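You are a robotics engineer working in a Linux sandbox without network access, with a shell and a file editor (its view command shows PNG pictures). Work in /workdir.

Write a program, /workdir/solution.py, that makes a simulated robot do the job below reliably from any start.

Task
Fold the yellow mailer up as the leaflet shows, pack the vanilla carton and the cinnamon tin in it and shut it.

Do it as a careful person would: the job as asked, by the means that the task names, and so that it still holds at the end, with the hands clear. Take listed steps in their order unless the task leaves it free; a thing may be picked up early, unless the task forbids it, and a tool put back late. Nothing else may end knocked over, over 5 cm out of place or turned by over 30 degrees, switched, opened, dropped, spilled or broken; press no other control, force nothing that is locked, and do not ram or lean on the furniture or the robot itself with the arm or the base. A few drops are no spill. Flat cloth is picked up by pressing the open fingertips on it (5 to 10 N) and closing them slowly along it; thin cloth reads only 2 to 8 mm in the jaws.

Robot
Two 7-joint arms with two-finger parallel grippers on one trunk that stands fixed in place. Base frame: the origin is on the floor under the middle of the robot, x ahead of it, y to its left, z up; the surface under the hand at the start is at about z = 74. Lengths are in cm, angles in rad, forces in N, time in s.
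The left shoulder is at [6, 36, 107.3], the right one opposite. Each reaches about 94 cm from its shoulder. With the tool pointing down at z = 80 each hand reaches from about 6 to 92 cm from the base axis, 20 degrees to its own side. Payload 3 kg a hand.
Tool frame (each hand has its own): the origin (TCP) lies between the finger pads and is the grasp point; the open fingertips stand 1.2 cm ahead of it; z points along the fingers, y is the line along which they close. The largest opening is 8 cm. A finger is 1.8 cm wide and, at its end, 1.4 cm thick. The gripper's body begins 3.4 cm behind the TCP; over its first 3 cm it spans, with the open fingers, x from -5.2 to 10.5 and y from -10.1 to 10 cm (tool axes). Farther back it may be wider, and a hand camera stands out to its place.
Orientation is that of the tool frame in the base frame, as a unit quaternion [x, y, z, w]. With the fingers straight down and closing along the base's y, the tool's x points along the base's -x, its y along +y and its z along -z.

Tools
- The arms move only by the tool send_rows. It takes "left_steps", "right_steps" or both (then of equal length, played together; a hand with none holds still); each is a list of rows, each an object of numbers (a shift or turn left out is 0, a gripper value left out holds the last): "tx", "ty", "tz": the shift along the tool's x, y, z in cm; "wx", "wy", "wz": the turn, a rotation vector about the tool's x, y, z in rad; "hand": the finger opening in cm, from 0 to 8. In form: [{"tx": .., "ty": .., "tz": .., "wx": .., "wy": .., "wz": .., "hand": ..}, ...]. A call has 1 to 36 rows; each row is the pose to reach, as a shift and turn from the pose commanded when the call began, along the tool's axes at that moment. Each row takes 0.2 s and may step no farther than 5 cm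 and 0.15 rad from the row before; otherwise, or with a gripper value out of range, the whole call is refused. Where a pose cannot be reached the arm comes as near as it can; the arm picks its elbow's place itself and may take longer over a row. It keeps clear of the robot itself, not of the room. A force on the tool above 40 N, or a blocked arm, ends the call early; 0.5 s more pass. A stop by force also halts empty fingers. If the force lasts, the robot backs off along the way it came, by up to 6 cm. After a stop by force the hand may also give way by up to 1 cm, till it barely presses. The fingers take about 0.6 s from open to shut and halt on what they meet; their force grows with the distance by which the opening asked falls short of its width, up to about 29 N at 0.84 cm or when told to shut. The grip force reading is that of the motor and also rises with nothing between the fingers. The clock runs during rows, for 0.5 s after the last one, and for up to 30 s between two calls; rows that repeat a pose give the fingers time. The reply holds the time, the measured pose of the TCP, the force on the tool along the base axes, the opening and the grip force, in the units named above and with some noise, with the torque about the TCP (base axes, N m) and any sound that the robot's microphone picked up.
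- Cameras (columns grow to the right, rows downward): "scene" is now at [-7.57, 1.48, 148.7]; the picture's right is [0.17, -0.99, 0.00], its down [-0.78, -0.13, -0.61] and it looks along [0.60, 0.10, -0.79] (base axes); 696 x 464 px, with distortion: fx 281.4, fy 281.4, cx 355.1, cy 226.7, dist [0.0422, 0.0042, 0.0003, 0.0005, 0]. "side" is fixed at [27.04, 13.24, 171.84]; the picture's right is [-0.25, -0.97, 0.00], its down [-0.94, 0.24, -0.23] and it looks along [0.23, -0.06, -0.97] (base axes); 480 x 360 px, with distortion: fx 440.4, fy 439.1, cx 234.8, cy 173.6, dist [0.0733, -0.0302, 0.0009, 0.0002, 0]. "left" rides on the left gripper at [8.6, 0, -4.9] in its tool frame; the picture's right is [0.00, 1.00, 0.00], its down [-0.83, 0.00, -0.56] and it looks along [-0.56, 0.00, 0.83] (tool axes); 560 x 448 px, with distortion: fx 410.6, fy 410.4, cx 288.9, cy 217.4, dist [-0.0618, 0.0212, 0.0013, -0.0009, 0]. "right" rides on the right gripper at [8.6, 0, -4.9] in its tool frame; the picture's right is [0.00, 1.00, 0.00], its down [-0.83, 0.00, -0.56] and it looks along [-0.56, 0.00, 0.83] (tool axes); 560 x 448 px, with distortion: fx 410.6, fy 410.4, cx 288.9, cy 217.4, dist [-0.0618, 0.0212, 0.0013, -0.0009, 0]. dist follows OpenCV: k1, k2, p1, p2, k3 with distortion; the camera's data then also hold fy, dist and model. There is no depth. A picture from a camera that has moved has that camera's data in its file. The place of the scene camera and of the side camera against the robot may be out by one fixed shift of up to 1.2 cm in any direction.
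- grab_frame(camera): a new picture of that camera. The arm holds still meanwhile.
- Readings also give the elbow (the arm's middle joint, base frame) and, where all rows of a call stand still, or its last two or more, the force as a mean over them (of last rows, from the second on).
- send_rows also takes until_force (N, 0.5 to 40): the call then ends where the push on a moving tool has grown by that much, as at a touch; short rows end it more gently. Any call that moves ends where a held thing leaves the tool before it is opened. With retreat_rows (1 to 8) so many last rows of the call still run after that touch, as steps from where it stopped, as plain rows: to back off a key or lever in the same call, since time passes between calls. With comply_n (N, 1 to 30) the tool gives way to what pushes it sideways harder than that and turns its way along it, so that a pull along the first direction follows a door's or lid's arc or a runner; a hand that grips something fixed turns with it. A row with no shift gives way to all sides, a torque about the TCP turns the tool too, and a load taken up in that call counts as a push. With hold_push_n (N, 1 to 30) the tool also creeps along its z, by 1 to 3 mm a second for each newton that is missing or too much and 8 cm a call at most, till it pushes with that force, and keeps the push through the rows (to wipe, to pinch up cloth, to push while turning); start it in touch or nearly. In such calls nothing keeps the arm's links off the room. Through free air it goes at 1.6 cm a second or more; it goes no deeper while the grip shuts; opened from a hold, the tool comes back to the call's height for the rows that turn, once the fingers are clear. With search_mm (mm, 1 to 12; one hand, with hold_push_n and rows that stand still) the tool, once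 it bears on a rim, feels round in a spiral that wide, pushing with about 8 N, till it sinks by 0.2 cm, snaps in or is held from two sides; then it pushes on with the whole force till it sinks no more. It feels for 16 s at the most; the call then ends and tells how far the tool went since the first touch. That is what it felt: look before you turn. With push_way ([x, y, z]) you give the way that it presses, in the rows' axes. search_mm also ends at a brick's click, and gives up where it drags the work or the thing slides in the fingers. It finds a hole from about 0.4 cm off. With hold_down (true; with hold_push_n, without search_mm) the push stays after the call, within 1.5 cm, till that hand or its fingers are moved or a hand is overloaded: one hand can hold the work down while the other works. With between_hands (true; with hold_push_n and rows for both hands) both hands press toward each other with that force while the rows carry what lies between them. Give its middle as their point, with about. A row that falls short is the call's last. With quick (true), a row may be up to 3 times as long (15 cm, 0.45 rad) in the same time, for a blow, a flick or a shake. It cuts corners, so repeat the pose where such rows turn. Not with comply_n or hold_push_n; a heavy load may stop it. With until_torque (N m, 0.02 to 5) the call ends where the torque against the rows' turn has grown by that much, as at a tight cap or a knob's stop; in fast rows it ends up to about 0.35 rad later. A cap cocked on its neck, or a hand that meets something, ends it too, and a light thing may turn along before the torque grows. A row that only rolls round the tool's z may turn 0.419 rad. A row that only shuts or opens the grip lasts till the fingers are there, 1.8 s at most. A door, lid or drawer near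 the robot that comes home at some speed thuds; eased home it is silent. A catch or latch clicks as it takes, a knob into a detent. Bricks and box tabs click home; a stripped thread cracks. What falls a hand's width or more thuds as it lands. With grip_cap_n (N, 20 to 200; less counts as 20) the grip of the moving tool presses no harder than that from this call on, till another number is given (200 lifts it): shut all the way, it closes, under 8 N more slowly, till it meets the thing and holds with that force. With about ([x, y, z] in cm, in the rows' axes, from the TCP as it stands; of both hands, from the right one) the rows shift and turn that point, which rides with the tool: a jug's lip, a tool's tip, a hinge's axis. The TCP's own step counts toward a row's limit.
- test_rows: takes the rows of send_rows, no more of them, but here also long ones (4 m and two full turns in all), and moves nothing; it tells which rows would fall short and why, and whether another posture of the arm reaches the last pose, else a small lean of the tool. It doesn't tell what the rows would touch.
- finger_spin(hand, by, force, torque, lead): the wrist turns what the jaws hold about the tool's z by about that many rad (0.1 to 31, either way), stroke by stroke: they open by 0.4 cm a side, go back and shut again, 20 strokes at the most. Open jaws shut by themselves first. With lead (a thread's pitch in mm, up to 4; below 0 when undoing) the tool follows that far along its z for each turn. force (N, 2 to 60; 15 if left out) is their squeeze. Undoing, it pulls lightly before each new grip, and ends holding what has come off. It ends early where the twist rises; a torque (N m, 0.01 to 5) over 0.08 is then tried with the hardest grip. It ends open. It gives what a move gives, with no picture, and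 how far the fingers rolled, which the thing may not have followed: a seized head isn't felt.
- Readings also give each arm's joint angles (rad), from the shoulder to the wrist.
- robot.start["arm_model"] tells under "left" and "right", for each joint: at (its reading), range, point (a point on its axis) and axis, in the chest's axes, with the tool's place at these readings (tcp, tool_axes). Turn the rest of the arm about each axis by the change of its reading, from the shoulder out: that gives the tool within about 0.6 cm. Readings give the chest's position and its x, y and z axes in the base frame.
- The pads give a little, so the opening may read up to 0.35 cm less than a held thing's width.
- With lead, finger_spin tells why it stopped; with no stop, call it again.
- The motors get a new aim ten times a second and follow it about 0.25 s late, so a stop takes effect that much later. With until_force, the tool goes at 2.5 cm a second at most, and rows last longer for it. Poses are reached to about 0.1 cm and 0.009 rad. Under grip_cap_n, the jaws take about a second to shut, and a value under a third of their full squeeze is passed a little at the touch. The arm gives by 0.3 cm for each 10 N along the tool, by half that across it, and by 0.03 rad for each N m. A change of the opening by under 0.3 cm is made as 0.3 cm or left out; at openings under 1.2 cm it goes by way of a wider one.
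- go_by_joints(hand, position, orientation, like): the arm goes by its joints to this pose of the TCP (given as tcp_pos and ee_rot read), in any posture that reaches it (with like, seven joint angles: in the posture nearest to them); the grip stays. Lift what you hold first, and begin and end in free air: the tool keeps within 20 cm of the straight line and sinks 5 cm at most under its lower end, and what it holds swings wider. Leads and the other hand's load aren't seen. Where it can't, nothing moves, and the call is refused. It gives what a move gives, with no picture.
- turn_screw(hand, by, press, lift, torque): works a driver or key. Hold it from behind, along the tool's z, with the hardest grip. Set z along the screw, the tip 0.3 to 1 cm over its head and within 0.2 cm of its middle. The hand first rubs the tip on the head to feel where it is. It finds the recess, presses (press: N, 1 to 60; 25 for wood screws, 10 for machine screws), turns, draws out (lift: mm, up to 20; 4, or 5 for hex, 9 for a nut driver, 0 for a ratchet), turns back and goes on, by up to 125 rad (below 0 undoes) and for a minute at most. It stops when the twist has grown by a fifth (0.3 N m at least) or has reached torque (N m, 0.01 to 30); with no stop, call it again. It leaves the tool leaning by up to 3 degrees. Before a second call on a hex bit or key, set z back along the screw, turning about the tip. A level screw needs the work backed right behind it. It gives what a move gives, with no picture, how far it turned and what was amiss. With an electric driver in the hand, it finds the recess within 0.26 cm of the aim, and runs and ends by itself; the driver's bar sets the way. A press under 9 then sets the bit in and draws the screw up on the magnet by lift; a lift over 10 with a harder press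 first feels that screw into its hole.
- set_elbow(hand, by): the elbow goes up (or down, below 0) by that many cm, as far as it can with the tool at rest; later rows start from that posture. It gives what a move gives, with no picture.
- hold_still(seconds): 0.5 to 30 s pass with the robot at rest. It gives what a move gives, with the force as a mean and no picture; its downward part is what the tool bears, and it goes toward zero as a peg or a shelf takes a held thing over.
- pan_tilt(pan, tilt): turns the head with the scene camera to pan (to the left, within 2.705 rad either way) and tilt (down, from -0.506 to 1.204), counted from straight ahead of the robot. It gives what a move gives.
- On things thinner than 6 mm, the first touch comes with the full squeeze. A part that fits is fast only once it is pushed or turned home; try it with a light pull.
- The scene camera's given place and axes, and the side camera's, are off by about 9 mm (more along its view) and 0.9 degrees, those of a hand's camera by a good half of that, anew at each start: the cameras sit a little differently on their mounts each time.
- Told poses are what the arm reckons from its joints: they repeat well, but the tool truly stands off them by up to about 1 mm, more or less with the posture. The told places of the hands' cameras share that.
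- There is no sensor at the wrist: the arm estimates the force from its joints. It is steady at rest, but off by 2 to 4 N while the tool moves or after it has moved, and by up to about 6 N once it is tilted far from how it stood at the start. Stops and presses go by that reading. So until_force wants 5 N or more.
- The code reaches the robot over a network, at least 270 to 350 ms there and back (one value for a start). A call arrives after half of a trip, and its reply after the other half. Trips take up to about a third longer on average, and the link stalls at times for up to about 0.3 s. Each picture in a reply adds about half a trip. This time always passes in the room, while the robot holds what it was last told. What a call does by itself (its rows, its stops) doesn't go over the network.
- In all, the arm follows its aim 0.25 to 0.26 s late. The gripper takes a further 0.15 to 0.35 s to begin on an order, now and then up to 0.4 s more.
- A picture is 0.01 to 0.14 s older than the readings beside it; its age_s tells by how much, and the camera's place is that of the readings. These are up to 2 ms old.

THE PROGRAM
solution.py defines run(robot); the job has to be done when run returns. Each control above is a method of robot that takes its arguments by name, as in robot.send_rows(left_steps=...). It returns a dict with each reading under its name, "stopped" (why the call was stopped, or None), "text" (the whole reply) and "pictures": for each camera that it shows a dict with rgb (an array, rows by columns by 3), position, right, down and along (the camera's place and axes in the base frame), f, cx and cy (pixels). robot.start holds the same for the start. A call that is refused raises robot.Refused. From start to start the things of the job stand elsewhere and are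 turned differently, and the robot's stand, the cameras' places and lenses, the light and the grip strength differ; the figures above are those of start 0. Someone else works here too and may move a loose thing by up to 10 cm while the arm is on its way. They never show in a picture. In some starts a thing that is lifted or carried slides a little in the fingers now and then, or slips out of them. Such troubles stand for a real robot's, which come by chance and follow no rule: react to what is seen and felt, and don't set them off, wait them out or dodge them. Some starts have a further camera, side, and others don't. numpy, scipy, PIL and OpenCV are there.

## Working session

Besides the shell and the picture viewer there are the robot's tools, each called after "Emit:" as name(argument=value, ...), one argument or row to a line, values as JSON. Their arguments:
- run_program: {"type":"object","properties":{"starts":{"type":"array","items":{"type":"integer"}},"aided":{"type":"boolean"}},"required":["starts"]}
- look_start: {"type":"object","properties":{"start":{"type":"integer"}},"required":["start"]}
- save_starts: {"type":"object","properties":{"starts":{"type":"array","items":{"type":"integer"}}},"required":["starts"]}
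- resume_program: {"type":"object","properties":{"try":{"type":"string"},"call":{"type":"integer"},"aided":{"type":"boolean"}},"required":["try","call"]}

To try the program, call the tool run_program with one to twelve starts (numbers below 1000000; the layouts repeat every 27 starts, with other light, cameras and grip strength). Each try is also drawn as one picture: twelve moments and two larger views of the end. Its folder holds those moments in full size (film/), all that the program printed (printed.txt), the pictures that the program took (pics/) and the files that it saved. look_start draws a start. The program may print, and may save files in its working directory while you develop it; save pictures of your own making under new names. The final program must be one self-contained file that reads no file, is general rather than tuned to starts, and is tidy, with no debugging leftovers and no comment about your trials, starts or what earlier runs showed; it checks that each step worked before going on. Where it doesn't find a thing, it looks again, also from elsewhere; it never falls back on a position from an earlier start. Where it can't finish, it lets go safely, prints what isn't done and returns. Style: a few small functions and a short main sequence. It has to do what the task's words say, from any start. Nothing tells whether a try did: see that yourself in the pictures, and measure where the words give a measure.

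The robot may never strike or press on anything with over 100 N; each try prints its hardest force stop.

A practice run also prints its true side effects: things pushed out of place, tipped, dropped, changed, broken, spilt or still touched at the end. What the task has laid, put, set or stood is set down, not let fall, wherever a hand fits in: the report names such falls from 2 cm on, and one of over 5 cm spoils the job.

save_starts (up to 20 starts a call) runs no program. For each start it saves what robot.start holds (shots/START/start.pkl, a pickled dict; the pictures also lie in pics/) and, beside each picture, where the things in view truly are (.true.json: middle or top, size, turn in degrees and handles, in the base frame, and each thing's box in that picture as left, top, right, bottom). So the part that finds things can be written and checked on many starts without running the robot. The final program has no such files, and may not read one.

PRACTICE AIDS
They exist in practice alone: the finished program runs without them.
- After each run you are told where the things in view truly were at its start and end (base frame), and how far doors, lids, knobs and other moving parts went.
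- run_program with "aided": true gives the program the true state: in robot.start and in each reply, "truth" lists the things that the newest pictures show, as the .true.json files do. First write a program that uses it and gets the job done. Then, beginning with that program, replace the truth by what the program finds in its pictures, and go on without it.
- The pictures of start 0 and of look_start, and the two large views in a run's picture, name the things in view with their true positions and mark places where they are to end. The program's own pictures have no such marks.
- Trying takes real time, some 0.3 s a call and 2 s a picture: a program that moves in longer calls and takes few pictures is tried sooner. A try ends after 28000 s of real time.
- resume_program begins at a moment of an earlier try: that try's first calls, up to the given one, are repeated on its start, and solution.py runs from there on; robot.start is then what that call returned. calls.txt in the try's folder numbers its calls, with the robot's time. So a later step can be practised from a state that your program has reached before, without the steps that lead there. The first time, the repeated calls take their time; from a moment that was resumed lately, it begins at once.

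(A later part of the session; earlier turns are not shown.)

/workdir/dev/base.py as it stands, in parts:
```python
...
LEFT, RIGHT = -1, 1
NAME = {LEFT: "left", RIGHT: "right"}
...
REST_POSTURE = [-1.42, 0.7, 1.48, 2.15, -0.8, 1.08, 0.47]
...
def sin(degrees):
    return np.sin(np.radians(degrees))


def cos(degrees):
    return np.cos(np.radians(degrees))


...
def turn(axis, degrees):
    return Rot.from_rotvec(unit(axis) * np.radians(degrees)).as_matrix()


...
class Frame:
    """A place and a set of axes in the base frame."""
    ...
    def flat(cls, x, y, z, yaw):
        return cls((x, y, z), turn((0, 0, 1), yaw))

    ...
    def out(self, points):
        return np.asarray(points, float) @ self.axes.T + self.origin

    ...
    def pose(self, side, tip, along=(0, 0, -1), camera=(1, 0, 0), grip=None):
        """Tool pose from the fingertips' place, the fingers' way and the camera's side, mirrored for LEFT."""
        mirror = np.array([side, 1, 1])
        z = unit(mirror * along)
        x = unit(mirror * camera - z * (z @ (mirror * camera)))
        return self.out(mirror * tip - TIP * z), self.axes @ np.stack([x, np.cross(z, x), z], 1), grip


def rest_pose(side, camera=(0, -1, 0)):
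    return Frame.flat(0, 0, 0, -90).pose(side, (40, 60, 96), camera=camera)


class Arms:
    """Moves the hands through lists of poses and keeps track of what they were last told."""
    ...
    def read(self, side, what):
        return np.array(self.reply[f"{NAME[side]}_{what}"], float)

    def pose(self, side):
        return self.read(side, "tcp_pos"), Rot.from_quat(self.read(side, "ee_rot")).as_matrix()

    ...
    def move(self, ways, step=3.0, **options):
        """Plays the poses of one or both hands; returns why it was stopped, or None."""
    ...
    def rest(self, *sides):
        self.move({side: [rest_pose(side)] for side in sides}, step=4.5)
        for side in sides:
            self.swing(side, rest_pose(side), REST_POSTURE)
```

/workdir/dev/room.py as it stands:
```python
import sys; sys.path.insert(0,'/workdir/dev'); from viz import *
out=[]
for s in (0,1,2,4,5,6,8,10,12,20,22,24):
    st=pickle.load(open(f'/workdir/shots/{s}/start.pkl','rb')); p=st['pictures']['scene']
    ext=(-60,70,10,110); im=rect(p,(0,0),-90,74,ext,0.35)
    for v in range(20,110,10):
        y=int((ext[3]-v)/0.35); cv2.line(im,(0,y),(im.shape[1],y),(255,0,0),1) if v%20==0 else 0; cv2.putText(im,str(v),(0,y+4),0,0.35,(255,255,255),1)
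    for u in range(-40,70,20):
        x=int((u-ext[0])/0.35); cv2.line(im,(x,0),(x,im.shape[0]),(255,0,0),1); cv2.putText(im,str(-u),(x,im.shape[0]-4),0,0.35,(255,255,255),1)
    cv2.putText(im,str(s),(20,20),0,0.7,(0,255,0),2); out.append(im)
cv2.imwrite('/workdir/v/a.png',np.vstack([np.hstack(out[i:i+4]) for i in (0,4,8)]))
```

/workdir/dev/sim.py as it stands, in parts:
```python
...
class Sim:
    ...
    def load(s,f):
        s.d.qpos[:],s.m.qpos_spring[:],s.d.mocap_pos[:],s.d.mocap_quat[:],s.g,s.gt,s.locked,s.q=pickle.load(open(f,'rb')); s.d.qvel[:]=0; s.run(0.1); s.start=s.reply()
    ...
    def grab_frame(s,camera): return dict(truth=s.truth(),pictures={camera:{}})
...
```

```bash
cd /workdir; python3 dev/room.py; cat dev/sim.py | cut -c1-260
```

```text
"""My own rough model of the mailer and two floating hands, for designing motions."""
import numpy as np, mujoco, cv2, pickle, sys
from scipy.spatial import ConvexHull
from scipy.spatial.transform import Rotation as Rot
sys.path.insert(0,'/workdir/dev'); import kin
T=0.14
def mir(P,sx,sy=1): return [(x*sx,y*sy) for x,y in P]
def rectp(x0,x1,y0,y1): return [(x0,y0),(x1,y0),(x1,y1),(x0,y1)]
EAR=[(8.5,5.72),(13.2,5.72),(13.5,6.0),(13.5,9.8),(11,11.1),(8.5,11.15)]
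WING=[(7.7,11.5),(8.6,11.7),(10,12.5),(11.5,14),(12.4,15.3),(12.8,16.5),(12.8,19.3),(7.7,21.25)]
TUCK=[(-7.3,21.78),(7.3,21.78),(7.3,25),(6.7,26.4),(5.3,27),(-5.3,27),(-6.7,26.4),(-7.3,25)]
PAN={'floor':(None,None,None,rectp(-8.82,8.82,-5.39,5.39),0),
 'front wall':('floor',(0,-5.4),(-1,0,0),rectp(-8.48,8.48,-11.3,-5.41),17),
 'back wall':('floor',(0,5.4),(1,0,0),rectp(-8.48,8.48,5.41,11.3),17),
 'lid':('back wall',(0,11.31),(1,0,0),rectp(-7.68,7.68,11.32,21.76),15.4),
 'tuck flap':('lid',(0,21.77),(1,0,0),TUCK,14.6)}
for n,s in (('left',-1),('right',1)):
    ax=(0,-s,0)
    PAN[n+' front ear']=('front wall',(8.49*s,0),ax,mir(EAR,s,-1),5.4)
    PAN[n+' back ear']=('back wall',(8.49*s,0),ax,mir(EAR,s),5.4)
    PAN[n+' lid wing']=('lid',(7.69*s,0),ax,mir(WING,s),9.8)
    PAN[n+' outer wall']=('floor',(8.83*s,0),ax,mir(rectp(8.84,14.72,-5.55,5.55),s),11)
    PAN[n+' wall top']=(n+' outer wall',(14.734*s,0),ax,mir(rectp(14.74,15.4,-5.15,5.15),s),10.3)
    PAN[n+' inner wall']=(n+' wall top',(15.413*s,0),ax,mir([(15.42,-5.1),(21.15,-4.9),(21.15,4.9),(15.42,5.1)],s),10.2)
def box(x0,x1,y0,y1,z0,z1): return [(x,y,z) for x in (x0,x1) for y in (y0,y1) for z in (z0,z1)]
def ring(r,z0,z1,cx=0): return [(cx+r*np.cos(a),r*np.sin(a),z) for a in np.arange(12)*np.pi/6 for z in (z0,z1)]
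HAND={'body':box(-1.5,1.5,-9.3,9.3,-3.6,-3.7)+box(-2.8,2.8,-10.2,10.2,-6,-11),'bb':box(-5.2,-2.8,-1.8,1.8,-4.8,-8.8),
 'cam':[(x,y,z) for x,z in ((7.3,-6.2),(9.3,-4.7),(10.9,-7),(9,-8.5)) for y in (-1.8,1.8)],
 'arm':[(x,y,z) for x,z in ((3,-8.4),(3,-9.4),(8.3,-7.5),(8,-6.6)) for y in (-.6,.6)],'wrist':ring(4.5,-11.5,-24)}
FING={'pad':box(-.9,.9,0,1.4,-.6,1.2),'sl':box(-1,1,.05,1.4,-.6,-.61)+box(-1.05,1.05,1.2,2.65,-2.6,-3.7)}
def fmt(v): return ' '.join('%g'%x for x in np.ravel(v))
class Sim:
    class Refused(Exception): pass
    def __init__(s,x=44.9,y=-6.1,yaw=-90,edge=38.5,mu=0.55,K=0.0118,items=(),rev=45):
        s.rev=np.radians(rev); s.meshes={}
        def geom(n,V,extra):
            V=s.meshes[n]=np.array(V,float)/100
            if len(V)==8 and all(len(set(V[:,k].round(6)))==2 for k in range(3)): return f'<geom name="{n}" type="box" pos="{fmt(V.mean(0))}" size="{fmt(np.ptp(V,axis=0)/2)}" {extra}/>'
            return f'<geom name="{n}" type="mesh" mesh="{n}" {extra}/>'
        def body(n):
            par,piv,ax,P,L=PAN[n]; V=[(a,b,z) for a,b in P for z in (-T,T)]
            j='<freejoint name="free"/>' if par is None else f'<joint name="{n}" pos="{piv[0]/100} {piv[1]/100} 0" axis="{fmt(ax)}" stiffness="{K*L}" damping="{K*L*0.02}" armature="2e-5" range="-30 178"/>'
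            pos='' if par else f'pos="{x/100} {y/100} {(74+T)/100}" euler="0 0 {yaw}"'
            return f'<body name="{n}" {pos}>{j}'+geom(n,V,f'density="160" friction="{mu}"')+''.join(body(c) for c in PAN if PAN[c][0]==n)+'</body>'
        w=body('floor')+geom('table',box(edge,edge+60,-70,45,70,74),f'friction="{mu}"'); act=eq=''
        for n,(a,b,c),p,yw,m in items:
            w+=f'<body name="{n}" pos="{p[0]/100} {p[1]/100} {(74+c/2)/100}" euler="0 0 {yw}"><freejoint/>'+geom(n,box(-a/2,a/2,-b/2,b/2,-c/2,c/2),f'mass="{m}" friction="{mu}"')+'</body>'
        for h,hy in (('left',.35),('right',-.35)):
            w+=f'<body name="{h}m" mocap="true" pos="0.55 {hy} 1.05" quat="0 0 1 0"><site name="{h}m"/></body><body name="{h}" pos="0.55 {hy} 1.05" quat="0 0 1 0" gravcomp="1"><freejoint/><site name="{h}"/><inertial pos="0 0 0" mass="1" diaginertia=".01 .01 .0
            w+=''.join(geom(h+':'+n,V,'friction=".5"') for n,V in HAND.items())
            for f,sg in (('p',1),('n',-1)):
                w+=f'<body name="{h}{f}" gravcomp="1"><joint name="{h}{f}" type="slide" axis="0 {sg} 0" range="-.002 .041" damping="60"/><inertial pos="0 0 0" mass=".1" diaginertia="1e-4 1e-4 1e-4"/>'
                w+=''.join(geom(h+':'+n+f,np.array(V)*[1,sg,1],f'friction="{1.0 if n=="pad" else .5}" condim="4"') for n,V in FING.items())+'</body>'
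                act+=f'<position name="{h}{f}" joint="{h}{f}" kp="7000" forcerange="-29 29"/>'
            w+='</body>'; eq+=f'<joint joint1="{h}p" joint2="{h}n" solref=".003 1"/>'
            for i,(k,d) in enumerate(((6600,160),(6600,160),(3300,115),(33,1.1),(33,1.1),(33,1.1))):
                act+=f'<position name="{h}{i}" site="{h}" refsite="{h}m" gear="{fmt(np.eye(6)[i])}" kp="{k}" kv="{d}"/>'
        assets=''.join(f'<mesh name="{n}" vertex="{fmt(V)}" inertia="convex"/>' for n,V in s.meshes.items())
        ex=''.join(f'<exclude body1="floor" body2="{n} inner wall"/><exclude body1="{n} outer wall" body2="{n} inner wall"/>' for n in ('left','right'))
        s.m=mujoco.MjModel.from_xml_string(f'<mujoco><option timestep=".001" integrator="implicitfast" cone="elliptic" impratio="10" noslip_iterations="3"><flag multiccd="enable"/></option><default><geom solref=".003 1" solimp=".98 .995 .0005"/></default><asse
        s.d=mujoco.MjData(s.m); s.H=[n for n in PAN if n!='floor']; s.ix=np.array([s.m.joint(n).qposadr[0] for n in s.H])
        s.g={'left':8.,'right':8.}; s.gt=dict(s.g); s.items=[i[0] for i in items]; s.hits={}; s.frames=[]; s.locked=set(); s.q={h:None for h in s.g}; s.film=0; s.check=True; s.margin={}
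        s.faces={}
        for n,V in s.meshes.items():
            hl=ConvexHull(V); F={}
            for e,sx in zip(hl.equations,hl.simplices): F.setdefault(tuple(e.round(4)),set()).update(sx)
            s.faces[n]=[]
            for e,ids in F.items():
                P=V[list(ids)]; nn=np.array(e[:3]); c=P.mean(0); u=P[0]-c; v=np.cross(nn,u)
                s.faces[n].append((P[np.argsort(np.arctan2((P-c)@v,(P-c)@u))],nn))
        for h in s.g:
            for f in 'pn': s.d.joint(h+f).qpos=0.04
        s.run(0.1); s.start=s.reply()
    def set(s,**kw):
        for k,v in kw.items():
            for i,n in enumerate(s.H):
                if ''.join(w[0] for w in n.split())==k: s.d.qpos[s.ix[i]]=s.m.qpos_spring[s.ix[i]]=np.radians(v)
        s.run(0.5); s.start=s.reply()
    def save(s,f): pickle.dump((s.d.qpos.copy(),s.m.qpos_spring.copy(),s.d.mocap_pos.copy(),s.d.mocap_quat.copy(),s.g,s.gt,s.locked,s.q),open(f,'wb'))
    def load(s,f):
        s.d.qpos[:],s.m.qpos_spring[:],s.d.mocap_pos[:],s.d.mocap_quat[:],s.g,s.gt,s.locked,s.q=pickle.load(open(f,'rb')); s.d.qvel[:]=0; s.run(0.1); s.start=s.reply()
    def mid(s,h): return s.m.body(h+'m').mocapid[0]
    def aim(s,h): i=s.mid(h); return s.d.mocap_pos[i]*100,Rot.from_quat(np.roll(s.d.mocap_quat[i],-1)).as_matrix()
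    def setaim(s,h,p,R): i=s.mid(h); s.d.mocap_pos[i]=p/100; s.d.mocap_quat[i]=np.roll(Rot.from_matrix(R).as_quat(),1)
    def force(s,h):
        F=np.zeros(3); f=np.zeros(6)
        for i in range(s.d.ncon):
            c=s.d.contact[i]; a,b=s.m.geom(c.geom1).name,s.m.geom(c.geom2).name
            if a.startswith(h+':')==b.startswith(h+':'): continue
            mujoco.mj_contactForce(s.m,s.d,i,f); F+=(c.frame.reshape(3,3).T@f[:3])*(1 if b.startswith(h+':') else -1)
            k=(a,b) if a.startswith(h+':') else (b,a); s.hits[k]=max(s.hits.get(k,0),f[0])
        return F
    physics=True
    def tick(s):
        if not s.physics: return
        for h in s.g:
            s.g[h]+=np.clip(s.gt[h]-s.g[h],-.13,.13)
            for f in 'pn': s.d.actuator(h+f).ctrl=s.g[h]/200 if s.g[h]>0.01 else -0.004
        q=s.d.qpos[s.ix]; r=s.m.qpos_spring[s.ix]
        r=np.minimum(np.maximum(r,0.6*(q-0.175)),np.maximum(q+np.minimum(s.rev,0.175+np.abs(r)*0.667),0.6*(q+0.175)))
        for n in ('left','right'):
            i=[s.H.index(n+k) for k in (' outer wall',' wall top',' inner wall')]; a=np.cumsum(q[i])
            x=8.83+5.9*np.cos(a[0])+.68*np.cos(a[1])+5.8*np.cos(a[2]); z=5.9*np.sin(a[0])+.68*np.sin(a[1])+5.8*np.sin(a[2])
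            if 7.95<x<9 and z<.6 and a[2]>4: s.locked.add(n)
            if n in s.locked: r[i]=np.pi/2; s.m.jnt_stiffness[[s.m.joint(s.H[k]).id for k in i]]=2
        s.m.qpos_spring[s.ix]=r
        mujoco.mj_step(s.m,s.d,10)
    def run(s,t):
        for _ in range(int(t*100)): s.tick()
    def reach(s,h,p,R,like=None):
        if not s.check: return
        if like is not None: s.q[h]=np.array(like)
        if s.q[h] is None: s.q[h]=np.array([0,-.1,0,2.2,0,1,0.])
        q,e,mg=kin.ik(h,p,R,s.q[h],it=30); s.q[h]=q; lo,hi=np.array(kin.MODEL[h]['range']).T
        if e>0.01: s.margin[h+' UNREACH']=p.round(1).tolist()
        s.margin[h]=min(s.margin.get(h,(9,)),(round(float(mg),2),int(np.minimum(q-lo,hi-q).argmin()+1)))
    def send_rows(s,left_steps=None,right_steps=None,until_force=None,**kw):
        W={h:r for h,r in (('left',left_steps),('right',right_steps)) if r}; st={h:s.aim(h) for h in W}; stop=None; F0={h:s.force(h) for h in W}
        for i in range(len(next(iter(W.values())))):
            seg={}
            for h,rows in W.items():
                r=rows[i]; p0,R0=st[h]; a,A=s.aim(h)
                p=p0+R0@[r.get(k,0) for k in ('tx','ty','tz')]; R=R0@Rot.from_rotvec([r.get(k,0) for k in ('wx','wy','wz')]).as_matrix()
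                seg[h]=(a,p-a,A,Rot.from_matrix(A.T@R).as_rotvec()); s.reach(h,p,R)
                assert np.linalg.norm(p-a)<5.01 and np.linalg.norm(seg[h][3])<0.42
                if 'hand' in r: s.gt[h]=r['hand']
            for k in range(1,21) if s.physics else (20,):
                for h,(a,dp,A,v) in seg.items(): s.setaim(h,a+dp*k/20,A@Rot.from_rotvec(v*k/20).as_matrix())
                s.tick()
                if k%5==0:
                    for h in s.g:
                        F=s.force(h)
                        if np.linalg.norm(F)>45 or (until_force and h in W and np.linalg.norm(F-F0[h])>until_force): stop='force %s %.0f row %d'%(h,np.linalg.norm(F),i)
                if stop: break
            if stop:
                for h in W: s.setaim(h,s.d.body(h).xpos*100,s.d.body(h).xmat.reshape(3,3))
                break
            if s.film and i%s.film==s.film-1: s.snap()
        s.run(0.5); return s.reply(stop)
    def go_by_joints(s,hand,position,orientation,**kw):
        p=np.array(position); R=Rot.from_quat(orientation).as_matrix(); s.setaim(hand,p,R); s.reach(hand,p,R,kw.get('like'))
        a=s.m.jnt_qposadr[s.m.body(hand).jntadr[0]]; s.d.qpos[a:a+7]=np.r_[p/100,np.roll(orientation,1)]; s.run(0.2); return s.reply()
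    def hold_still(s,seconds): s.run(min(1,seconds)); return s.reply()
    def grab_frame(s,camera): return dict(truth=s.truth(),pictures={camera:{}})
    def truth(s):
        b=s.d.body('floor'); R=b.xmat.reshape(3,3)
        t=[dict(name='yellow mailer',centre=(b.xpos*100).round(2).tolist(),yaw=round(float(np.degrees(np.arctan2(R[1,0],R[0,0]))),1),tilt=round(float(np.degrees(np.arccos(min(1,R[2,2]))))))]
        for n in s.items:
            b=s.d.body(n); R=b.xmat.reshape(3,3); t.append(dict(name=n,centre=(b.xpos*100).round(2).tolist(),yaw=round(float(np.degrees(np.arctan2(R[1,0],R[0,0]))),1)))
        return t+[dict(name='yellow mailer '+n,now=round(float(np.degrees(s.d.qpos[i])),1)) for n,i in zip(s.H,s.ix)]
    def reply(s,stop=None):
        r=dict(t=round(s.d.time,1),stopped=stop,text='stopped '+stop if stop else 't:',truth=s.truth())
        for h in s.g:
            b=s.d.body(h); r[h+'_tcp_pos']=(b.xpos*100).tolist(); r[h+'_ee_rot']=np.roll(b.xquat,-1).tolist()
            if not s.physics: p,R=s.aim(h); r[h+'_tcp_pos']=p; r[h+'_ee_rot']=Rot.from_matrix(R).as_quat()
            r[h+'_contact_force']=s.force(h).round(1).tolist(); r[h+'_gripper_width']=round(float(s.d.joint(h+'p').qpos[0]+s.d.joint(h+'n').qpos[0])*100,2)
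        return r
    def report(s):
        print('      hits',{a[0]+a[a.index(':'):]+'>'+(b if ':' in b else ''.join(w[0] for w in b.split())):round(float(v)) for (a,b),v in s.hits.items()},s.margin); s.hits={}; s.margin={}
    views=((30,25),)
    def render(s,az,el,size=(380,320),scale=7.5,at=(0,2,7)):
        b=s.d.body('floor'); R=b.xmat.reshape(3,3); yaw=np.arctan2(R[1,0],R[0,0]); Z=Rot.from_rotvec([0,0,yaw]).as_matrix()
        c=np.r_[b.xpos[:2]*100,74]+Z@at; az=np.radians(az); el=np.radians(el)
        to=Z@[np.sin(az)*np.cos(el),-np.cos(az)*np.cos(el),np.sin(el)]; rt=Z@[np.cos(az),np.sin(az),0]; up=np.cross(to,rt); C=np.stack([rt,-up,to])
        W,H=size; im=np.full((H,W,3),255,np.uint8); zb=np.full((H,W),-1e9); U,V=np.meshgrid(np.arange(W),np.arange(H))
        for n,F in s.faces.items():
            b=s.d.body(s.m.geom(n).bodyid[0]); R=C@b.xmat.reshape(3,3); o=C@(b.xpos*100-c)
            col=np.array((40,200,250) if n in PAN else (200,215,230) if n=='table' else (250,170,140) if n.startswith('left:') else (150,230,150) if n.startswith('right:') else (60,60,220))
            for P,nn in F:
                nn=R@nn
                if nn[2]<0.01: continue
                Q=(P*100@R.T+o)*scale+[W/2,H/2,0]; mk=np.zeros((H,W),np.uint8); pts=np.round(Q[:,:2]*16).astype(np.int32)
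                cv2.fillConvexPoly(mk,pts,1,shift=4); cv2.polylines(mk,[pts],True,2,shift=4); k=mk>0
                z=np.clip(Q[0,2]-(nn[0]*(U[k]-Q[0,0])+nn[1]*(V[k]-Q[0,1]))/nn[2],Q[:,2].min(),Q[:,2].max()); ok=z>zb[k]
                ii=(V[k][ok],U[k][ok]); zb[ii]=z[ok]; im[ii]=np.where((mk[ii]==2)[:,None],col*0.3,col*(0.6+0.4*abs(nn@[.3,-.6,.74])))
        return im
    def snap(s,tag=''):
        for v in s.views:
            im=s.render(*v); cv2.putText(im,'%s %.1f'%(tag,s.d.time),(3,14),0,0.45,(0,0,0),1); s.frames.append(im)
    def sheet(s,f='/workdir/v/s.png',cols=4):
        F=s.frames+[s.frames[0]*0+255]*(-len(s.frames)%cols); cv2.imwrite(f,np.vstack([np.hstack(F[i:i+cols]) for i in range(0,len(F),cols)])); s.frames=[]
```

View /workdir/v/a.png

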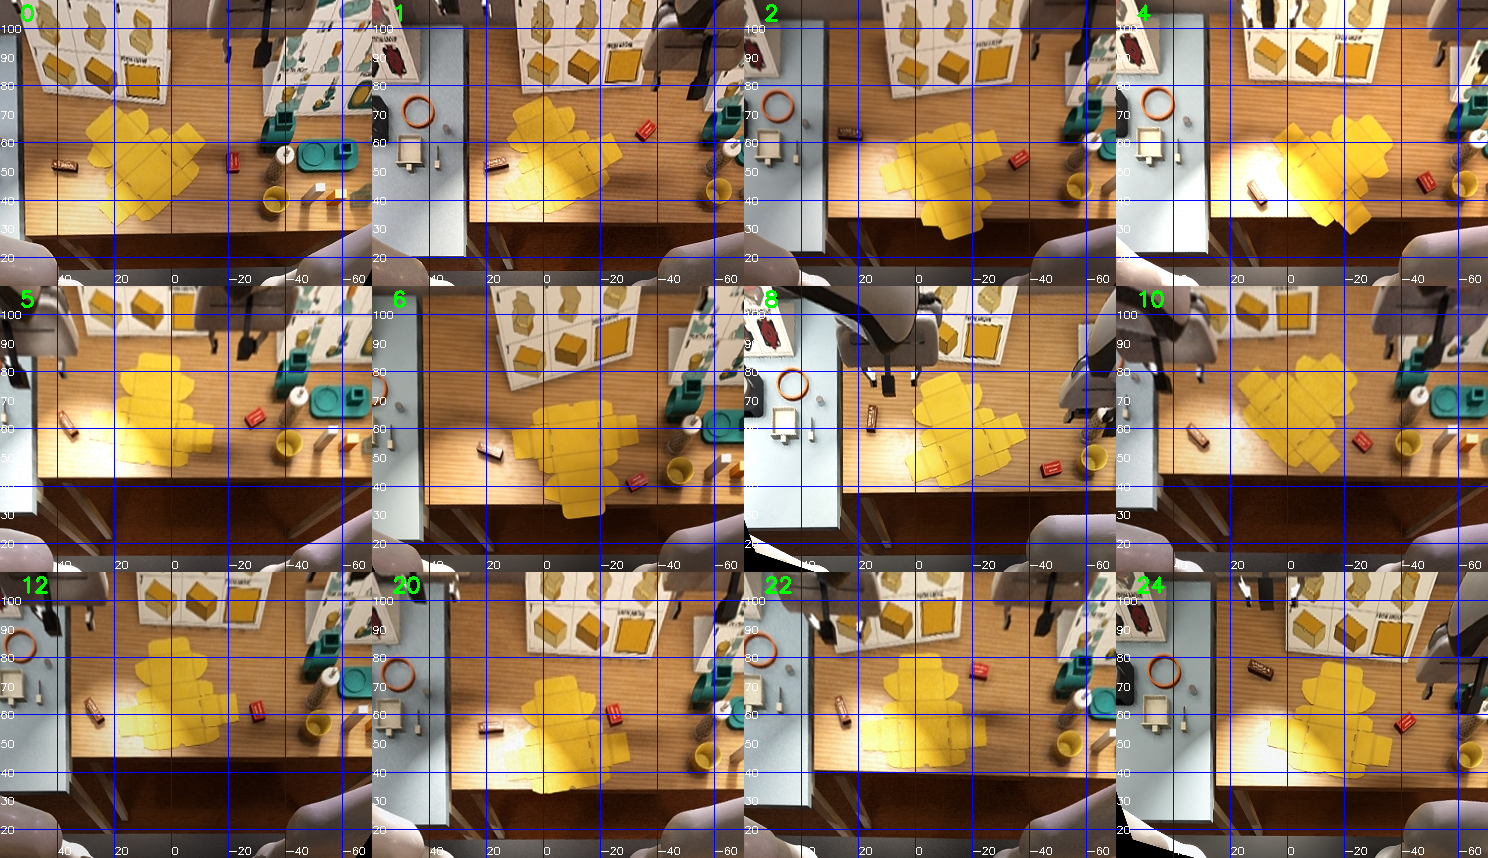

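```bash
cd /workdir
python3 - <<'E'
import pickle,json,glob,numpy as np
Z=set();seen={}
for s in range(27):
    T={}
    for f in glob.glob(f'shots/{s}/pics/*.true.json'):
        j=json.load(open(f)); j=j if isinstance(j,list) else j['things']
        for t in j: T[t['name']]=t
    Z.add((T['yellow mailer']['centre'][2],T['vanilla carton']['centre'][2],T['cinnamon tin']['centre'][2],tuple(T['vanilla carton']['size']),tuple(T['cinnamon tin']['size']),tuple(T['yellow mailer']['size'])))
    if 'shredding drum' in T:
        d=np.array(T['shredding drum']['centre'])
        for n,t in T.items():
            if 'mailer' not in n and 'vanilla' not in n and 'cinn' not in n and 'centre' in t: seen[n]=((np.array(t['centre'])-[d[0],d[1],74]).round(1).tolist(),t.get('size'),t.get('yaw'))
print(Z)
for k,v in seen.items(): print(k,v)
st=pickle.load(open('shots/3/start.pkl','rb')); print({k:(v if k!='rgb' else v.shape) for k,v in st['pictures']['left'].items()})
print(set((tuple(pickle.load(open(f'shots/{s}/start.pkl','rb'))['head pan, tilt'])) for s in range(27)))
print([ (np.round(pickle.load(open(f'shots/{s}/start.pkl','rb'))['left_tcp_pos']).tolist(),np.round(pickle.load(open(f'shots/{s}/start.pkl','rb'))['right_tcp_pos']).tolist()) for s in range(0,27,2)])
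E
```

```text
{(74.1, 74.8, 74.8, (8.5, 3.0, 1.7), (6.2, 4.2, 1.7), (17.6, 10.8, 0.3))}
grater housing ([10.0, 0.5, 5.0], [8.0, 6.7, 10.1], -90.0)
shredding drum ([0.0, 0.0, 5.5], [5.6, 5.6, 11.0], -90.0)
yellow dish ([-10.5, 0.5, 2.1], [8.6, 8.4, 4.3], -90.0)
heat dial ([13.0, 93.0, 0.8], [2.4, 2.4, 1.7], -90.0)
hinge pin ([3.2, 96.0, 0.8], [1.6, 1.6, 8.4], -90.0)
drip tray ([4.2, 105.5, 1.0], [9.2, 12.2, 2.0], -90.0)
grater column ([-9.0, -11.5, 3.7], [3.0, 2.6, 7.5], -90.0)
overflow ring ([19.5, 103.0, 0.5], [11.1, 11.1, 1.0], -90.0)
{'position': array([ 55.9 ,  26.02, 106.87]), 'right': array([-2.8e-03,  1.0e+00,  6.0e-04]), 'down': array([0.827 , 0.0021, 0.5622]), 'along': array([ 0.5622,  0.0021, -0.827 ]), 'f': 410.6, 'cx': 288.9, 'cy': 217.4, 'fy': 410.4, 'dist': array([-0.0618,  0.0212,  0.0013, -0.0009,  0.    ]), 'model': 'radial', 'age_s': 0.118, 'rgb': (448, 560, 3)}
{(-0.01, 0.887), (-0.012, 0.857), (-0.19, 0.948), (-0.187, 0.937), (-0.012, 0.812), (-0.021, 0.862), (0.033, 0.878), (0.005, 0.885), (-0.251, 0.883), (-0.105, 0.915), (0.031, 0.845), (-0.031, 0.84), (-0.278, 0.88), (-0.017, 0.812), (-0.117, 0.897), (-0.105, 0.841), (0.166, 0.918), (0.145, 0.848), (-0.07, 0.855), (0.072, 0.86), (0.068, 0.937), (-0.035, 0.883), (-0.037, 0.894), (-0.03, 0.883), (-0.141, 0.848), (0.021, 0.82), (0.03, 0.892)}
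[([58.0, 35.0, 107.0], [56.0, -17.0, 100.0]), ([64.0, 16.0, 107.0], [52.0, -30.0, 104.0]), ([61.0, 2.0, 102.0], [49.0, -37.0, 104.0]), ([61.0, 17.0, 106.0], [58.0, -37.0, 104.0]), ([48.0, 4.0, 101.0], [42.0, -43.0, 97.0]), ([49.0, 26.0, 100.0], [49.0, -25.0, 105.0]), ([53.0, 23.0, 103.0], [59.0, -33.0, 107.0]), ([59.0, 29.0, 98.0], [53.0, -16.0, 104.0]), ([47.0, 23.0, 99.0], [50.0, -23.0, 105.0]), ([62.0, 32.0, 104.0], [58.0, -26.0, 107.0]), ([64.0, 25.0, 99.0], [54.0, -32.0, 103.0]), ([56.0, 15.0, 98.0], [60.0, -29.0, 98.0]), ([53.0, 4.0, 106.0], [41.0, -37.0, 99.0]), ([56.0, 24.0, 102.0], [61.0, -28.0, 100.0])]
```

```bash
cd /workdir; cat > dev/see.py <<'E'
TABLE_Z, CARD = 74.0, 0.28
HALF_OUTLINE = np.array([
    (1.1, -11.3), (8.5, -11.3), (11, -11.1), (13.5, -9.8), (13.5, -5.55), (14.7, -5.55), (15.4, -5.1), (21.2, -4.9),
    (21.2, 4.9), (15.4, 5.1), (14.7, 5.55), (13.5, 5.55), (13.5, 9.8), (11, 11.1), (7.9, 11.4), (10, 12.5), (11.5, 14),
    (12.8, 16.5), (12.8, 19.3), (7.3, 21.4), (7.3, 25), (6.7, 26.4), (5.3, 27)])
OUTLINE = np.vstack([HALF_OUTLINE, HALF_OUTLINE[::-1] * (-1, 1)])


class View:
    """A picture, with its camera's pose corrected by `error` (a shift and a turn in the camera's axes)."""

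    def __init__(self, picture, error):
        self.picture, self.error = picture, error
        self.rgb = picture["rgb"].astype(np.float32)
        self.axes = np.stack([picture["right"], picture["down"], picture["along"]], 1)

    def project(self, points):
        c = self.picture
        seen = (np.asarray(points) - c["position"]) @ self.axes @ Rot.from_rotvec(self.error[3:]).as_matrix()
        seen = seen - self.error[:3]
        x, y = np.moveaxis(seen[..., :2] / np.maximum(seen[..., 2:], 1), -1, 0)
        k1, k2, p1, p2, k3 = c.get("dist", np.zeros(5))
        r = np.minimum(x * x + y * y, 3)
        bulge = 1 + r * (k1 + r * (k2 + r * k3))
        return np.stack([c["cx"] + c["f"] * (x * bulge + 2 * p1 * x * y + p2 * (r + 2 * x * x)),
                         c["cy"] + c.get("fy", c["f"]) * (y * bulge + 2 * p2 * x * y + p1 * (r + 2 * y * y))], -1)

    def sample(self, points):
        """Colours at a 2-d array of points; NaN outside the picture."""
        return cv2.remap(self.rgb, self.project(points).astype(np.float32), None, cv2.INTER_LINEAR,
                         borderValue=(np.nan,) * 3)

    def plan(self, frame, xs, ys):
        """The picture as a map of this frame's xy plane, indexed [x, y]."""
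        return self.sample(frame.out(np.stack(np.meshgrid(xs, ys, [0.0], indexing="ij"), -1)[:, :, 0]))


def yellowness(rgb):
    r, g, b = np.moveaxis(rgb, -1, 0)
    return (2 * g - 0.7 * r - 1.3 * b) / (r + g + b + 60)


def search_blank(view):
    """Best match of the flat blank's outline on the table, and how good it is (up to 1)."""
    step, size = 0.5, 61
    xs, ys = np.arange(0, 115, step), np.arange(-70, 70, step)
    plan = np.nan_to_num(yellowness(view.plan(Frame.flat(0, 0, TABLE_Z, 0), xs, ys)))
    slopes = np.dstack(np.gradient(cv2.GaussianBlur(plan, None, 1.2)))
    slopes /= np.linalg.norm(slopes, axis=2, keepdims=True) + 0.01
    best = (-1, None)
    for yaw in range(0, 360, 3):
        corners = OUTLINE @ turn((0, 0, 1), yaw)[:2, :2].T / step + size
        shape = cv2.fillPoly(np.zeros((2 * size + 1,) * 2, np.float32), [np.int32(corners[:, ::-1] * 16)], 1, shift=4)
        rim = np.dstack(np.gradient(cv2.GaussianBlur(shape, None, 1.2)))
        match = cv2.matchTemplate(slopes, rim, cv2.TM_CCORR) / np.linalg.norm(rim, axis=2).sum()
        i, j = np.unravel_index(match.argmax(), match.shape)
        if match[i, j] > best[0]:
            best = match[i, j], Frame.flat(xs[i + size], ys[j + size], TABLE_Z, yaw)
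    return best
E
cat > dev/vt.py <<'E'
import sys,pickle,json,glob,time; sys.path.insert(0,'/workdir/dev')
for f in ('base','see'): exec(open(f'/workdir/dev/{f}.py').read())
def truth(s):
    T={}
    for f in glob.glob(f'/workdir/shots/{s}/pics/*.true.json'):
        j=json.load(open(f)); j=j if isinstance(j,list) else j['things']
        for t in j: T[t['name']]=t
    return T
def start(s): return pickle.load(open(f'/workdir/shots/{s}/start.pkl','rb'))
wrap=lambda a,p=360:(a+p/2)%p-p/2
E
python3 - <<'E'
exec(open('/workdir/dev/vt.py').read())
for s in range(27):
    t0=time.time(); v=View(start(s)['pictures']['scene'],np.zeros(6)); q,f=search_blank(v); m=truth(s)['yellow mailer']
    print(s,'%.2f'%q,(f.origin-m['centre'])[:2].round(1),round(wrap(f.yaw-m['yaw']),1),'%.1fs'%(time.time()-t0),end=' | ')
E
```

```text
0 0.74 [0.2 0.4] -0.0 0.6s | 1 0.69 [-1.3  0.3] 0.0 0.5s | 2 0.74 [ 0.4 -0.1] 0.0 0.7s | 3 0.72 [0.8 1.7] -1.0 0.5s | 4 0.75 [0.9 0.7] -1.0 0.5s | 5 0.68 [-0.1  0.5] 1.0 0.5s | 6 0.71 [ 1.  -0.3] -1.0 0.5s | 7 0.74 [1.5 2.5] 0.0 0.5s | 8 0.73 [-0.4 -0.2] 0.0 0.7s | 9 0.72 [0.4 2.2] 2.0 0.5s | 10 0.73 [ 0.7 -1. ] 1.0 0.5s | 11 0.70 [ 3.3 -1.2] 0.0 0.5s | 12 0.70 [ 1.9 -0.6] 1.0 0.5s | 13 0.68 [-0.3  0.5] 1.0 0.5s | 14 0.69 [-0.3 -0.4] -1.0 0.5s | 15 0.74 [0.5 1.3] 1.0 0.5s | 16 0.65 [1.  1.5] 1.0 0.5s | 17 0.74 [1.5 0. ] -2.0 0.5s | 18 0.74 [ 1.5 -0.5] 1.0 0.5s | 19 0.75 [0.3 0.1] 1.0 0.6s | 20 0.70 [1.  0.7] 0.0 0.5s | 21 0.73 [2.3 0.1] 1.0 0.5s | 22 0.70 [1.8 3.1] -1.0 0.5s | 23 0.75 [ 0.1 -1.3] -1.0 0.5s | 24 0.72 [ 1.7 -1.5] -0.0 0.5s | 25 0.70 [1.1 0.5] -2.0 0.5s | 26 0.59 [ 2.9 -2. ] -1.0 0.5s | 
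```

```bash
cd /workdir; cat > dev/mk.sh <<'E'
cd /workdir; cat dev/base.py dev/see.py dev/fold.py dev/dbg.py - > solution.py
E
sh dev/mk.sh <<'E'
def look_pose(side, target, azimuth, distance):
    return Frame.flat(*target, -90).pose(side, (0,0,0))[0]*0+Frame.flat(*target,-90).pose(side, ((0.56*distance-8.6)*sin(azimuth), -(0.56*distance-8.6)*cos(azimuth), 0.83*distance-6.1), camera=(sin(azimuth), -cos(azimuth), 0), grip=8)[0], *Frame.flat(*target,-90).pose(side,(0,0,0),camera=(sin(azimuth), -cos(azimuth), 0), grip=8)[1:]
def run(robot):
    arms=Arms(robot); D={}
    def shot(tag,cam):
        r=robot.grab_frame(camera=cam); D[tag]=r['pictures'][cam]; T=r['truth']; T=T if isinstance(T,list) else T['things']
        D.setdefault('truth',{}).update({t['name']:t for t in T}); D[tag]['truth']={t['name']:t for t in T}
    arms.rest(LEFT,RIGHT); shot('scene','scene')
    q,f=search_blank(View(D['scene'],np.zeros(6))); mid=f.out((0,4.2,0))
    for side in NAME:
        for az in (0,75,150):
            arms.move({side:[look_pose(side,mid,az,45)]},4.5); shot(f'{NAME[side]}{az}',NAME[side])
        n={LEFT:'vanilla carton',RIGHT:'cinnamon tin'}[side]; c=np.array(D['truth'][n]['centre']); c[2]=74
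        for az in (80,0):
            arms.move({side:[look_pose(side,c+(1,-1,0),az,24)]},4.5); shot(f'{NAME[side]}item{az}',NAME[side])
        arms.rest(side)
    pickle.dump(D,open('looks.pkl','wb'))
E
python3 - <<'E'
exec(open('/workdir/solution.py').read()); import sys; sys.path.insert(0,'/workdir/dev'); import kin
for x in (40,52,66):
  for y in (-20,0,14):
    o=[]
    for side in NAME:
        q,_,_=kin.ik(NAME[side],*rest_pose(side)[:2],np.array(REST_POSTURE)); w=9
        for az in range(0,151,15):
            q,e,m=kin.ik(NAME[side],*look_pose(side,(x,y,74),az,45)[:2],q); w=min(w,m if e<0.01 else -1)
        o.append(round(w,2))
    print(x,y,o,end=' | ')
E
```

```text
40 -20 [np.float64(0.64), np.float64(0.08)] | 40 0 [np.float64(0.25), np.float64(0.25)] | 40 14 [np.float64(0.11), np.float64(0.52)] | 52 -20 [np.float64(0.37), np.float64(0.33)] | 52 0 [np.float64(0.58), np.float64(0.58)] | 52 14 [np.float64(0.39), np.float64(0.72)] | 66 -20 [-1, np.float64(0.59)] | 66 0 [-1, -1] | 66 14 [np.float64(0.59), -1] | 
```

```bash
cd /workdir; sed -i 's/for az in (0,75,150)/for az in (-20,50,120)/' solution.py; python3 - <<'E'
exec(open('/workdir/solution.py').read()); import sys; sys.path.insert(0,'/workdir/dev'); import kin
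for x in (40,52,66):
  for y in (-20,0,14):
    o=[]
    for side in NAME:
        q,_,_=kin.ik(NAME[side],*rest_pose(side)[:2],np.array(REST_POSTURE)); w=9
        for az in range(-20,121,14):
            q,e,m=kin.ik(NAME[side],*look_pose(side,(x,y,74),az,45)[:2],q); w=min(w,m if e<0.01 else -1)
        o.append(round(float(w),2))
    print(x,y,o,end=' | ')
E
```

```text
40 -20 [0.68, 0.09] | 40 0 [0.31, 0.31] | 40 14 [0.13, 0.59] | 52 -20 [0.31, 0.34] | 52 0 [0.59, 0.59] | 52 14 [0.39, 0.81] | 66 -20 [-1.0, 0.65] | 66 0 [0.68, 0.68] | 66 14 [0.66, 0.52] | 
```

Emit:
run_program(
  starts=[28,31,33,35,38,40,43,46,49,51,53,27],
  aided=true,
)

```text
start 28: the program ran to its end; ended at 51 s after 28 calls; force stops 0; side effects: none; picture: runs/047_start28/film.png
truly, at the start (base frame, cm): yellow mailer middle [51.3, -7.3, 74.1], turned -63.0 degrees; vanilla carton middle [53.3, 16.3, 74.8], turned -77.0 degrees; yellow mailer inside top [51.7, -7.1, 74.3], turned -63.0 degrees; cinnamon tin middle [65.3, -36.1, 74.8], turned -43.0 degrees; yellow mailer left lid wing middle [61.7, 9.0, 74.1], turned to 0.0 degrees (shut 90.0, open 0.0); yellow mailer left back ear middle [53.8, 6.1, 74.1], turned to 0.0 degrees (shut 90.0, open 0.0); yellow mailer lid middle [66.1, 0.1, 74.1], turned to -0.0 degrees (shut 90.0, open 0.0); yellow mailer tuck flap middle [73.1, 3.7, 74.1], turned to -0.0 degrees (shut 90.0, open 0.0); yellow mailer right front ear middle [48.9, -20.7, 74.1], turned to -0.0 degrees (shut 90.0, open 0.0); yellow mailer back wall middle [58.8, -3.5, 74.1], turned to -0.0 degrees (shut 90.0, open 0.0); heat dial middle [65.5, 33.5, 74.8], turned -90.0 degrees; yellow mailer right outer wall middle [56.7, -17.8, 74.1], turned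 to -0.0 degrees (shut 90.0, open 0.0); yellow mailer right wall top middle [58.1, -20.8, 74.1], turned to 0.0 degrees (shut 90.0, open 0.0); yellow mailer left wall top middle [44.5, 6.2, 74.1], turned to 0.0 degrees (shut 90.0, open 0.0); yellow mailer left outer wall middle [46.0, 3.2, 74.1], turned to -0.0 degrees (shut 90.0, open 0.0); yellow mailer front wall middle [43.9, -11.1, 74.1], turned to 0.0 degrees (shut 90.0, open 0.0)
truly, at the end (base frame, cm): yellow mailer middle [51.3, -7.3, 74.1], turned -63.0 degrees; vanilla carton middle [53.3, 16.3, 74.8], turned -77.0 degrees; yellow mailer inside top [51.7, -7.1, 74.3], turned -63.0 degrees; cinnamon tin middle [65.3, -36.1, 74.8], turned -43.0 degrees; hinge pin middle [55.7, 36.5, 74.8], turned -90.0 degrees; drip tray middle [56.7, 46.0, 75.0], turned -90.0 degrees; heat dial middle [65.5, 33.5, 74.8], turned -90.0 degrees; overflow ring middle [72.0, 43.5, 74.5], turned -90.0 degrees; grater housing middle [62.5, -59.0, 79.0], turned -90.0 degrees; shredding drum middle [52.5, -59.5, 79.5], turned -90.0 degrees; yellow mailer right inner wall middle [59.6, -23.7, 74.1], turned to 0.0 degrees (shut 90.0, open 0.0); yellow mailer right wall top middle [58.1, -20.8, 74.1], turned to 0.0 degrees (shut 90.0, open 0.0); yellow mailer right front ear middle [48.9, -20.7, 74.1], turned to -0.0 degrees (shut 90.0, open 0.0); yellow mailer right outer wall middle [56.7, -17.8, 74.1], turned to -0.0 degrees (shut 90.0, open 0.0); yellow dish middle [42.0, -59.0, 76.1], turned -90.0 degrees; yellow mailer right back ear middle [63.6, -13.3, 74.1], turned to 0.0 degrees (shut 90.0, open 0.0)
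truly, parts that move: yellow mailer left lid wing turns from 90 (shut) to 0 (open) degrees: 0 at the start, 0 to 0 on the way, 0 at the end; yellow mailer left back ear turns from 90 (shut) to 0 (open) degrees: 0 at the start, 0 to 0 on the way, 0 at the end; yellow mailer lid turns from 90 (shut) to 0 (open) degrees: -0 at the start, -0 to -0 on the way, -0 at the end; yellow mailer tuck flap turns from 90 (shut) to 0 (open) degrees: -0 at the start, -0 to -0 on the way, -0 at the end; yellow mailer right front ear turns from 90 (shut) to 0 (open) degrees: -0 at the start, -0 to -0 on the way, -0 at the end; yellow mailer back wall turns from 90 (shut) to 0 (open) degrees: -0 at the start, -0 to -0 on the way, -0 at the end; yellow mailer right outer wall turns from 90 (shut) to 0 (open) degrees: -0 at the start, -0 to -0 on the way, -0 at the end; yellow mailer right wall top turns from 90 (shut) to 0 (open) degrees: 0 at the start, 0 to 0 on the way, 0 at the end

start 31: the program ran to its end; ended at 53 s after 28 calls; force stops 0; side effects: none; picture: runs/047_start31/film.png
truly, at the start (base frame, cm): yellow mailer middle [46.6, -12.7, 74.1], turned -140.0 degrees; vanilla carton middle [41.4, 9.7, 74.8], turned -146.0 degrees; yellow mailer inside top [46.9, -13.0, 74.3], turned -140.0 degrees; cinnamon tin middle [44.8, -48.4, 74.8], turned 31.0 degrees; yellow mailer left front ear middle [49.7, 0.6, 74.1], turned to -0.0 degrees (shut 90.0, open 0.0); yellow mailer left outer wall middle [55.7, -5.1, 74.1], turned to -0.0 degrees (shut 90.0, open 0.0); yellow mailer front wall middle [41.3, -6.3, 74.1], turned to 0.0 degrees (shut 90.0, open 0.0); yellow mailer left wall top middle [58.2, -3.0, 74.1], turned to 0.0 degrees (shut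 90.0, open 0.0); yellow mailer right lid wing middle [49.7, -31.7, 74.1], turned to 0.0 degrees (shut 90.0, open 0.0); yellow mailer left inner wall middle [60.7, -0.9, 74.1], turned to 0.0 degrees (shut 90.0, open 0.0); shredding drum middle [52.5, -59.5, 79.5], turned -90.0 degrees; yellow mailer right back ear middle [43.5, -25.9, 74.1], turned to 0.0 degrees (shut 90.0, open 0.0); yellow mailer left back ear middle [60.2, -12.0, 74.1], turned to 0.0 degrees (shut 90.0, open 0.0); yellow mailer lid middle [57.2, -25.4, 74.1], turned to -0.0 degrees (shut 90.0, open 0.0); yellow mailer tuck flap middle [62.2, -31.4, 74.1], turned to -0.0 degrees (shut 90.0, open 0.0); yellow dish middle [42.0, -59.0, 76.1], turned -90.0 degrees
truly, at the end (base frame, cm): yellow mailer middle [46.6, -12.7, 74.1], turned -140.0 degrees; vanilla carton middle [41.4, 9.7, 74.8], turned -146.0 degrees; yellow mailer inside top [46.9, -13.0, 74.3], turned -140.0 degrees; cinnamon tin middle [44.8, -48.4, 74.8], turned 31.0 degrees; hinge pin middle [55.7, 36.5, 74.8], turned -90.0 degrees; drip tray middle [56.7, 46.0, 75.0], turned -90.0 degrees; heat dial middle [65.5, 33.5, 74.8], turned -90.0 degrees; yellow mailer tuck flap middle [62.2, -31.4, 74.1], turned to -0.0 degrees (shut 90.0, open 0.0); overflow ring middle [72.0, 43.5, 74.5], turned -90.0 degrees; yellow mailer right lid wing middle [49.7, -31.7, 74.1], turned to 0.0 degrees (shut 90.0, open 0.0); grater housing middle [62.5, -59.0, 79.0], turned -90.0 degrees; shredding drum middle [52.5, -59.5, 79.5], turned -90.0 degrees; yellow mailer lid middle [57.2, -25.4, 74.1], turned to -0.0 degrees (shut 90.0, open 0.0); yellow mailer left lid wing middle [64.8, -19.1, 74.1], turned to 0.0 degrees (shut 90.0, open 0.0); yellow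 mailer right back ear middle [43.5, -25.9, 74.1], turned to 0.0 degrees (shut 90.0, open 0.0); yellow mailer back wall middle [52.0, -19.1, 74.1], turned to -0.0 degrees (shut 90.0, open 0.0)
truly, parts that move: yellow mailer left front ear turns from 90 (shut) to 0 (open) degrees: -0 at the start, -0 to -0 on the way, -0 at the end; yellow mailer left outer wall turns from 90 (shut) to 0 (open) degrees: -0 at the start, -0 to -0 on the way, -0 at the end; yellow mailer front wall turns from 90 (shut) to 0 (open) degrees: 0 at the start, 0 to 0 on the way, 0 at the end; yellow mailer left wall top turns from 90 (shut) to 0 (open) degrees: 0 at the start, 0 to 0 on the way, 0 at the end; yellow mailer right lid wing turns from 90 (shut) to 0 (open) degrees: 0 at the start, 0 to 0 on the way, 0 at the end; yellow mailer left inner wall turns from 90 (shut) to 0 (open) degrees: 0 at the start, 0 to 0 on the way, 0 at the end; yellow mailer right back ear turns from 90 (shut) to 0 (open) degrees: 0 at the start, 0 to 0 on the way, 0 at the end; yellow mailer left back ear turns from 90 (shut) to 0 (open) degrees: 0 at the start, 0 to 0 on the way, 0 at the end

start 33: the program ran to its end; ended at 52 s after 28 calls; force stops 0; side effects: none; picture: runs/047_start33/film.png
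truly, at the start (base frame, cm): yellow mailer middle [56.0, -10.7, 74.1], turned 97.0 degrees; vanilla carton middle [51.0, 18.1, 74.8], turned -111.0 degrees; yellow mailer inside top [55.6, -10.8, 74.3], turned 97.0 degrees; cinnamon tin middle [40.4, -31.4, 74.8], turned 118.0 degrees; yellow mailer right inner wall middle [53.7, 7.4, 74.1], turned to 0.0 degrees (shut 90.0, open 0.0); shredding drum middle [52.5, -44.5, 79.5], turned -90.0 degrees; yellow mailer right wall top middle [54.1, 4.2, 74.1], turned to 0.0 degrees (shut 90.0, open 0.0); yellow mailer right front ear middle [62.8, 1.1, 74.1], turned to -0.0 degrees (shut 90.0, open 0.0); yellow mailer right outer wall middle [54.5, 1.0, 74.1], turned to -0.0 degrees (shut 90.0, open 0.0); grater housing middle [62.5, -44.0, 79.0], turned -90.0 degrees; yellow mailer left inner wall middle [58.2, -28.9, 74.1], turned to 0.0 degrees (shut 90.0, open 0.0); yellow mailer left wall top middle [57.8, -25.7, 74.1], turned to 0.0 degrees (shut 90.0, open 0.0); yellow mailer left back ear middle [49.1, -22.5, 74.1], turned to 0.0 degrees (shut 90.0, open 0.0); yellow mailer left outer wall middle [57.4, -22.4, 74.1], turned to -0.0 degrees (shut 90.0, open 0.0); yellow mailer right back ear middle [46.5, -1.0, 74.1], turned to 0.0 degrees (shut 90.0, open 0.0); yellow mailer left lid wing middle [40.7, -22.6, 74.1], turned to 0.0 degrees (shut 90.0, open 0.0)
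truly, at the end (base frame, cm): yellow mailer middle [56.0, -10.7, 74.1], turned 97.0 degrees; vanilla carton middle [51.0, 18.1, 74.8], turned -111.0 degrees; yellow mailer inside top [55.6, -10.8, 74.3], turned 97.0 degrees; cinnamon tin middle [40.4, -31.4, 74.8], turned 118.0 degrees; grater housing middle [62.5, -44.0, 79.0], turned -90.0 degrees; shredding drum middle [52.5, -44.5, 79.5], turned -90.0 degrees; heat dial middle [65.5, 48.5, 74.8], turned -90.0 degrees; yellow mailer left inner wall middle [58.2, -28.9, 74.1], turned to 0.0 degrees (shut 90.0, open 0.0); hinge pin middle [55.7, 51.5, 74.8], turned -90.0 degrees; yellow mailer left wall top middle [57.8, -25.7, 74.1], turned to 0.0 degrees (shut 90.0, open 0.0); yellow dish middle [42.0, -44.0, 76.1], turned -90.0 degrees; yellow mailer left outer wall middle [57.4, -22.4, 74.1], turned to -0.0 degrees (shut 90.0, open 0.0); grater column middle [43.5, -56.0, 77.7], turned -90.0 degrees; yellow mailer left front ear middle [65.4, -20.5, 74.1], turned to -0.0 degrees (shut 90.0, open 0.0); yellow mailer left back ear middle [49.1, -22.5, 74.1], turned to 0.0 degrees (shut 90.0, open 0.0); drip tray middle [56.7, 61.0, 75.0], turned -90.0 degrees
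truly, parts that move: yellow mailer right inner wall turns from 90 (shut) to 0 (open) degrees: 0 at the start, 0 to 0 on the way, 0 at the end; yellow mailer right wall top turns from 90 (shut) to 0 (open) degrees: 0 at the start, 0 to 0 on the way, 0 at the end; yellow mailer right front ear turns from 90 (shut) to 0 (open) degrees: -0 at the start, -0 to -0 on the way, -0 at the end; yellow mailer right outer wall turns from 90 (shut) to 0 (open) degrees: -0 at the start, -0 to -0 on the way, -0 at the end; yellow mailer left inner wall turns from 90 (shut) to 0 (open) degrees: 0 at the start, 0 to 0 on the way, 0 at the end; yellow mailer left wall top turns from 90 (shut) to 0 (open) degrees: 0 at the start, 0 to 0 on the way, 0 at the end; yellow mailer left back ear turns from 90 (shut) to 0 (open) degrees: 0 at the start, 0 to 0 on the way, 0 at the end; yellow mailer left outer wall turns from 90 (shut) to 0 (open) degrees: -0 at the start, -0 to -0 on the way, -0 at the end

start 35: the program ran to its end; ended at 53 s after 28 calls; force stops 0; side effects: none; picture: runs/047_start35/film.png
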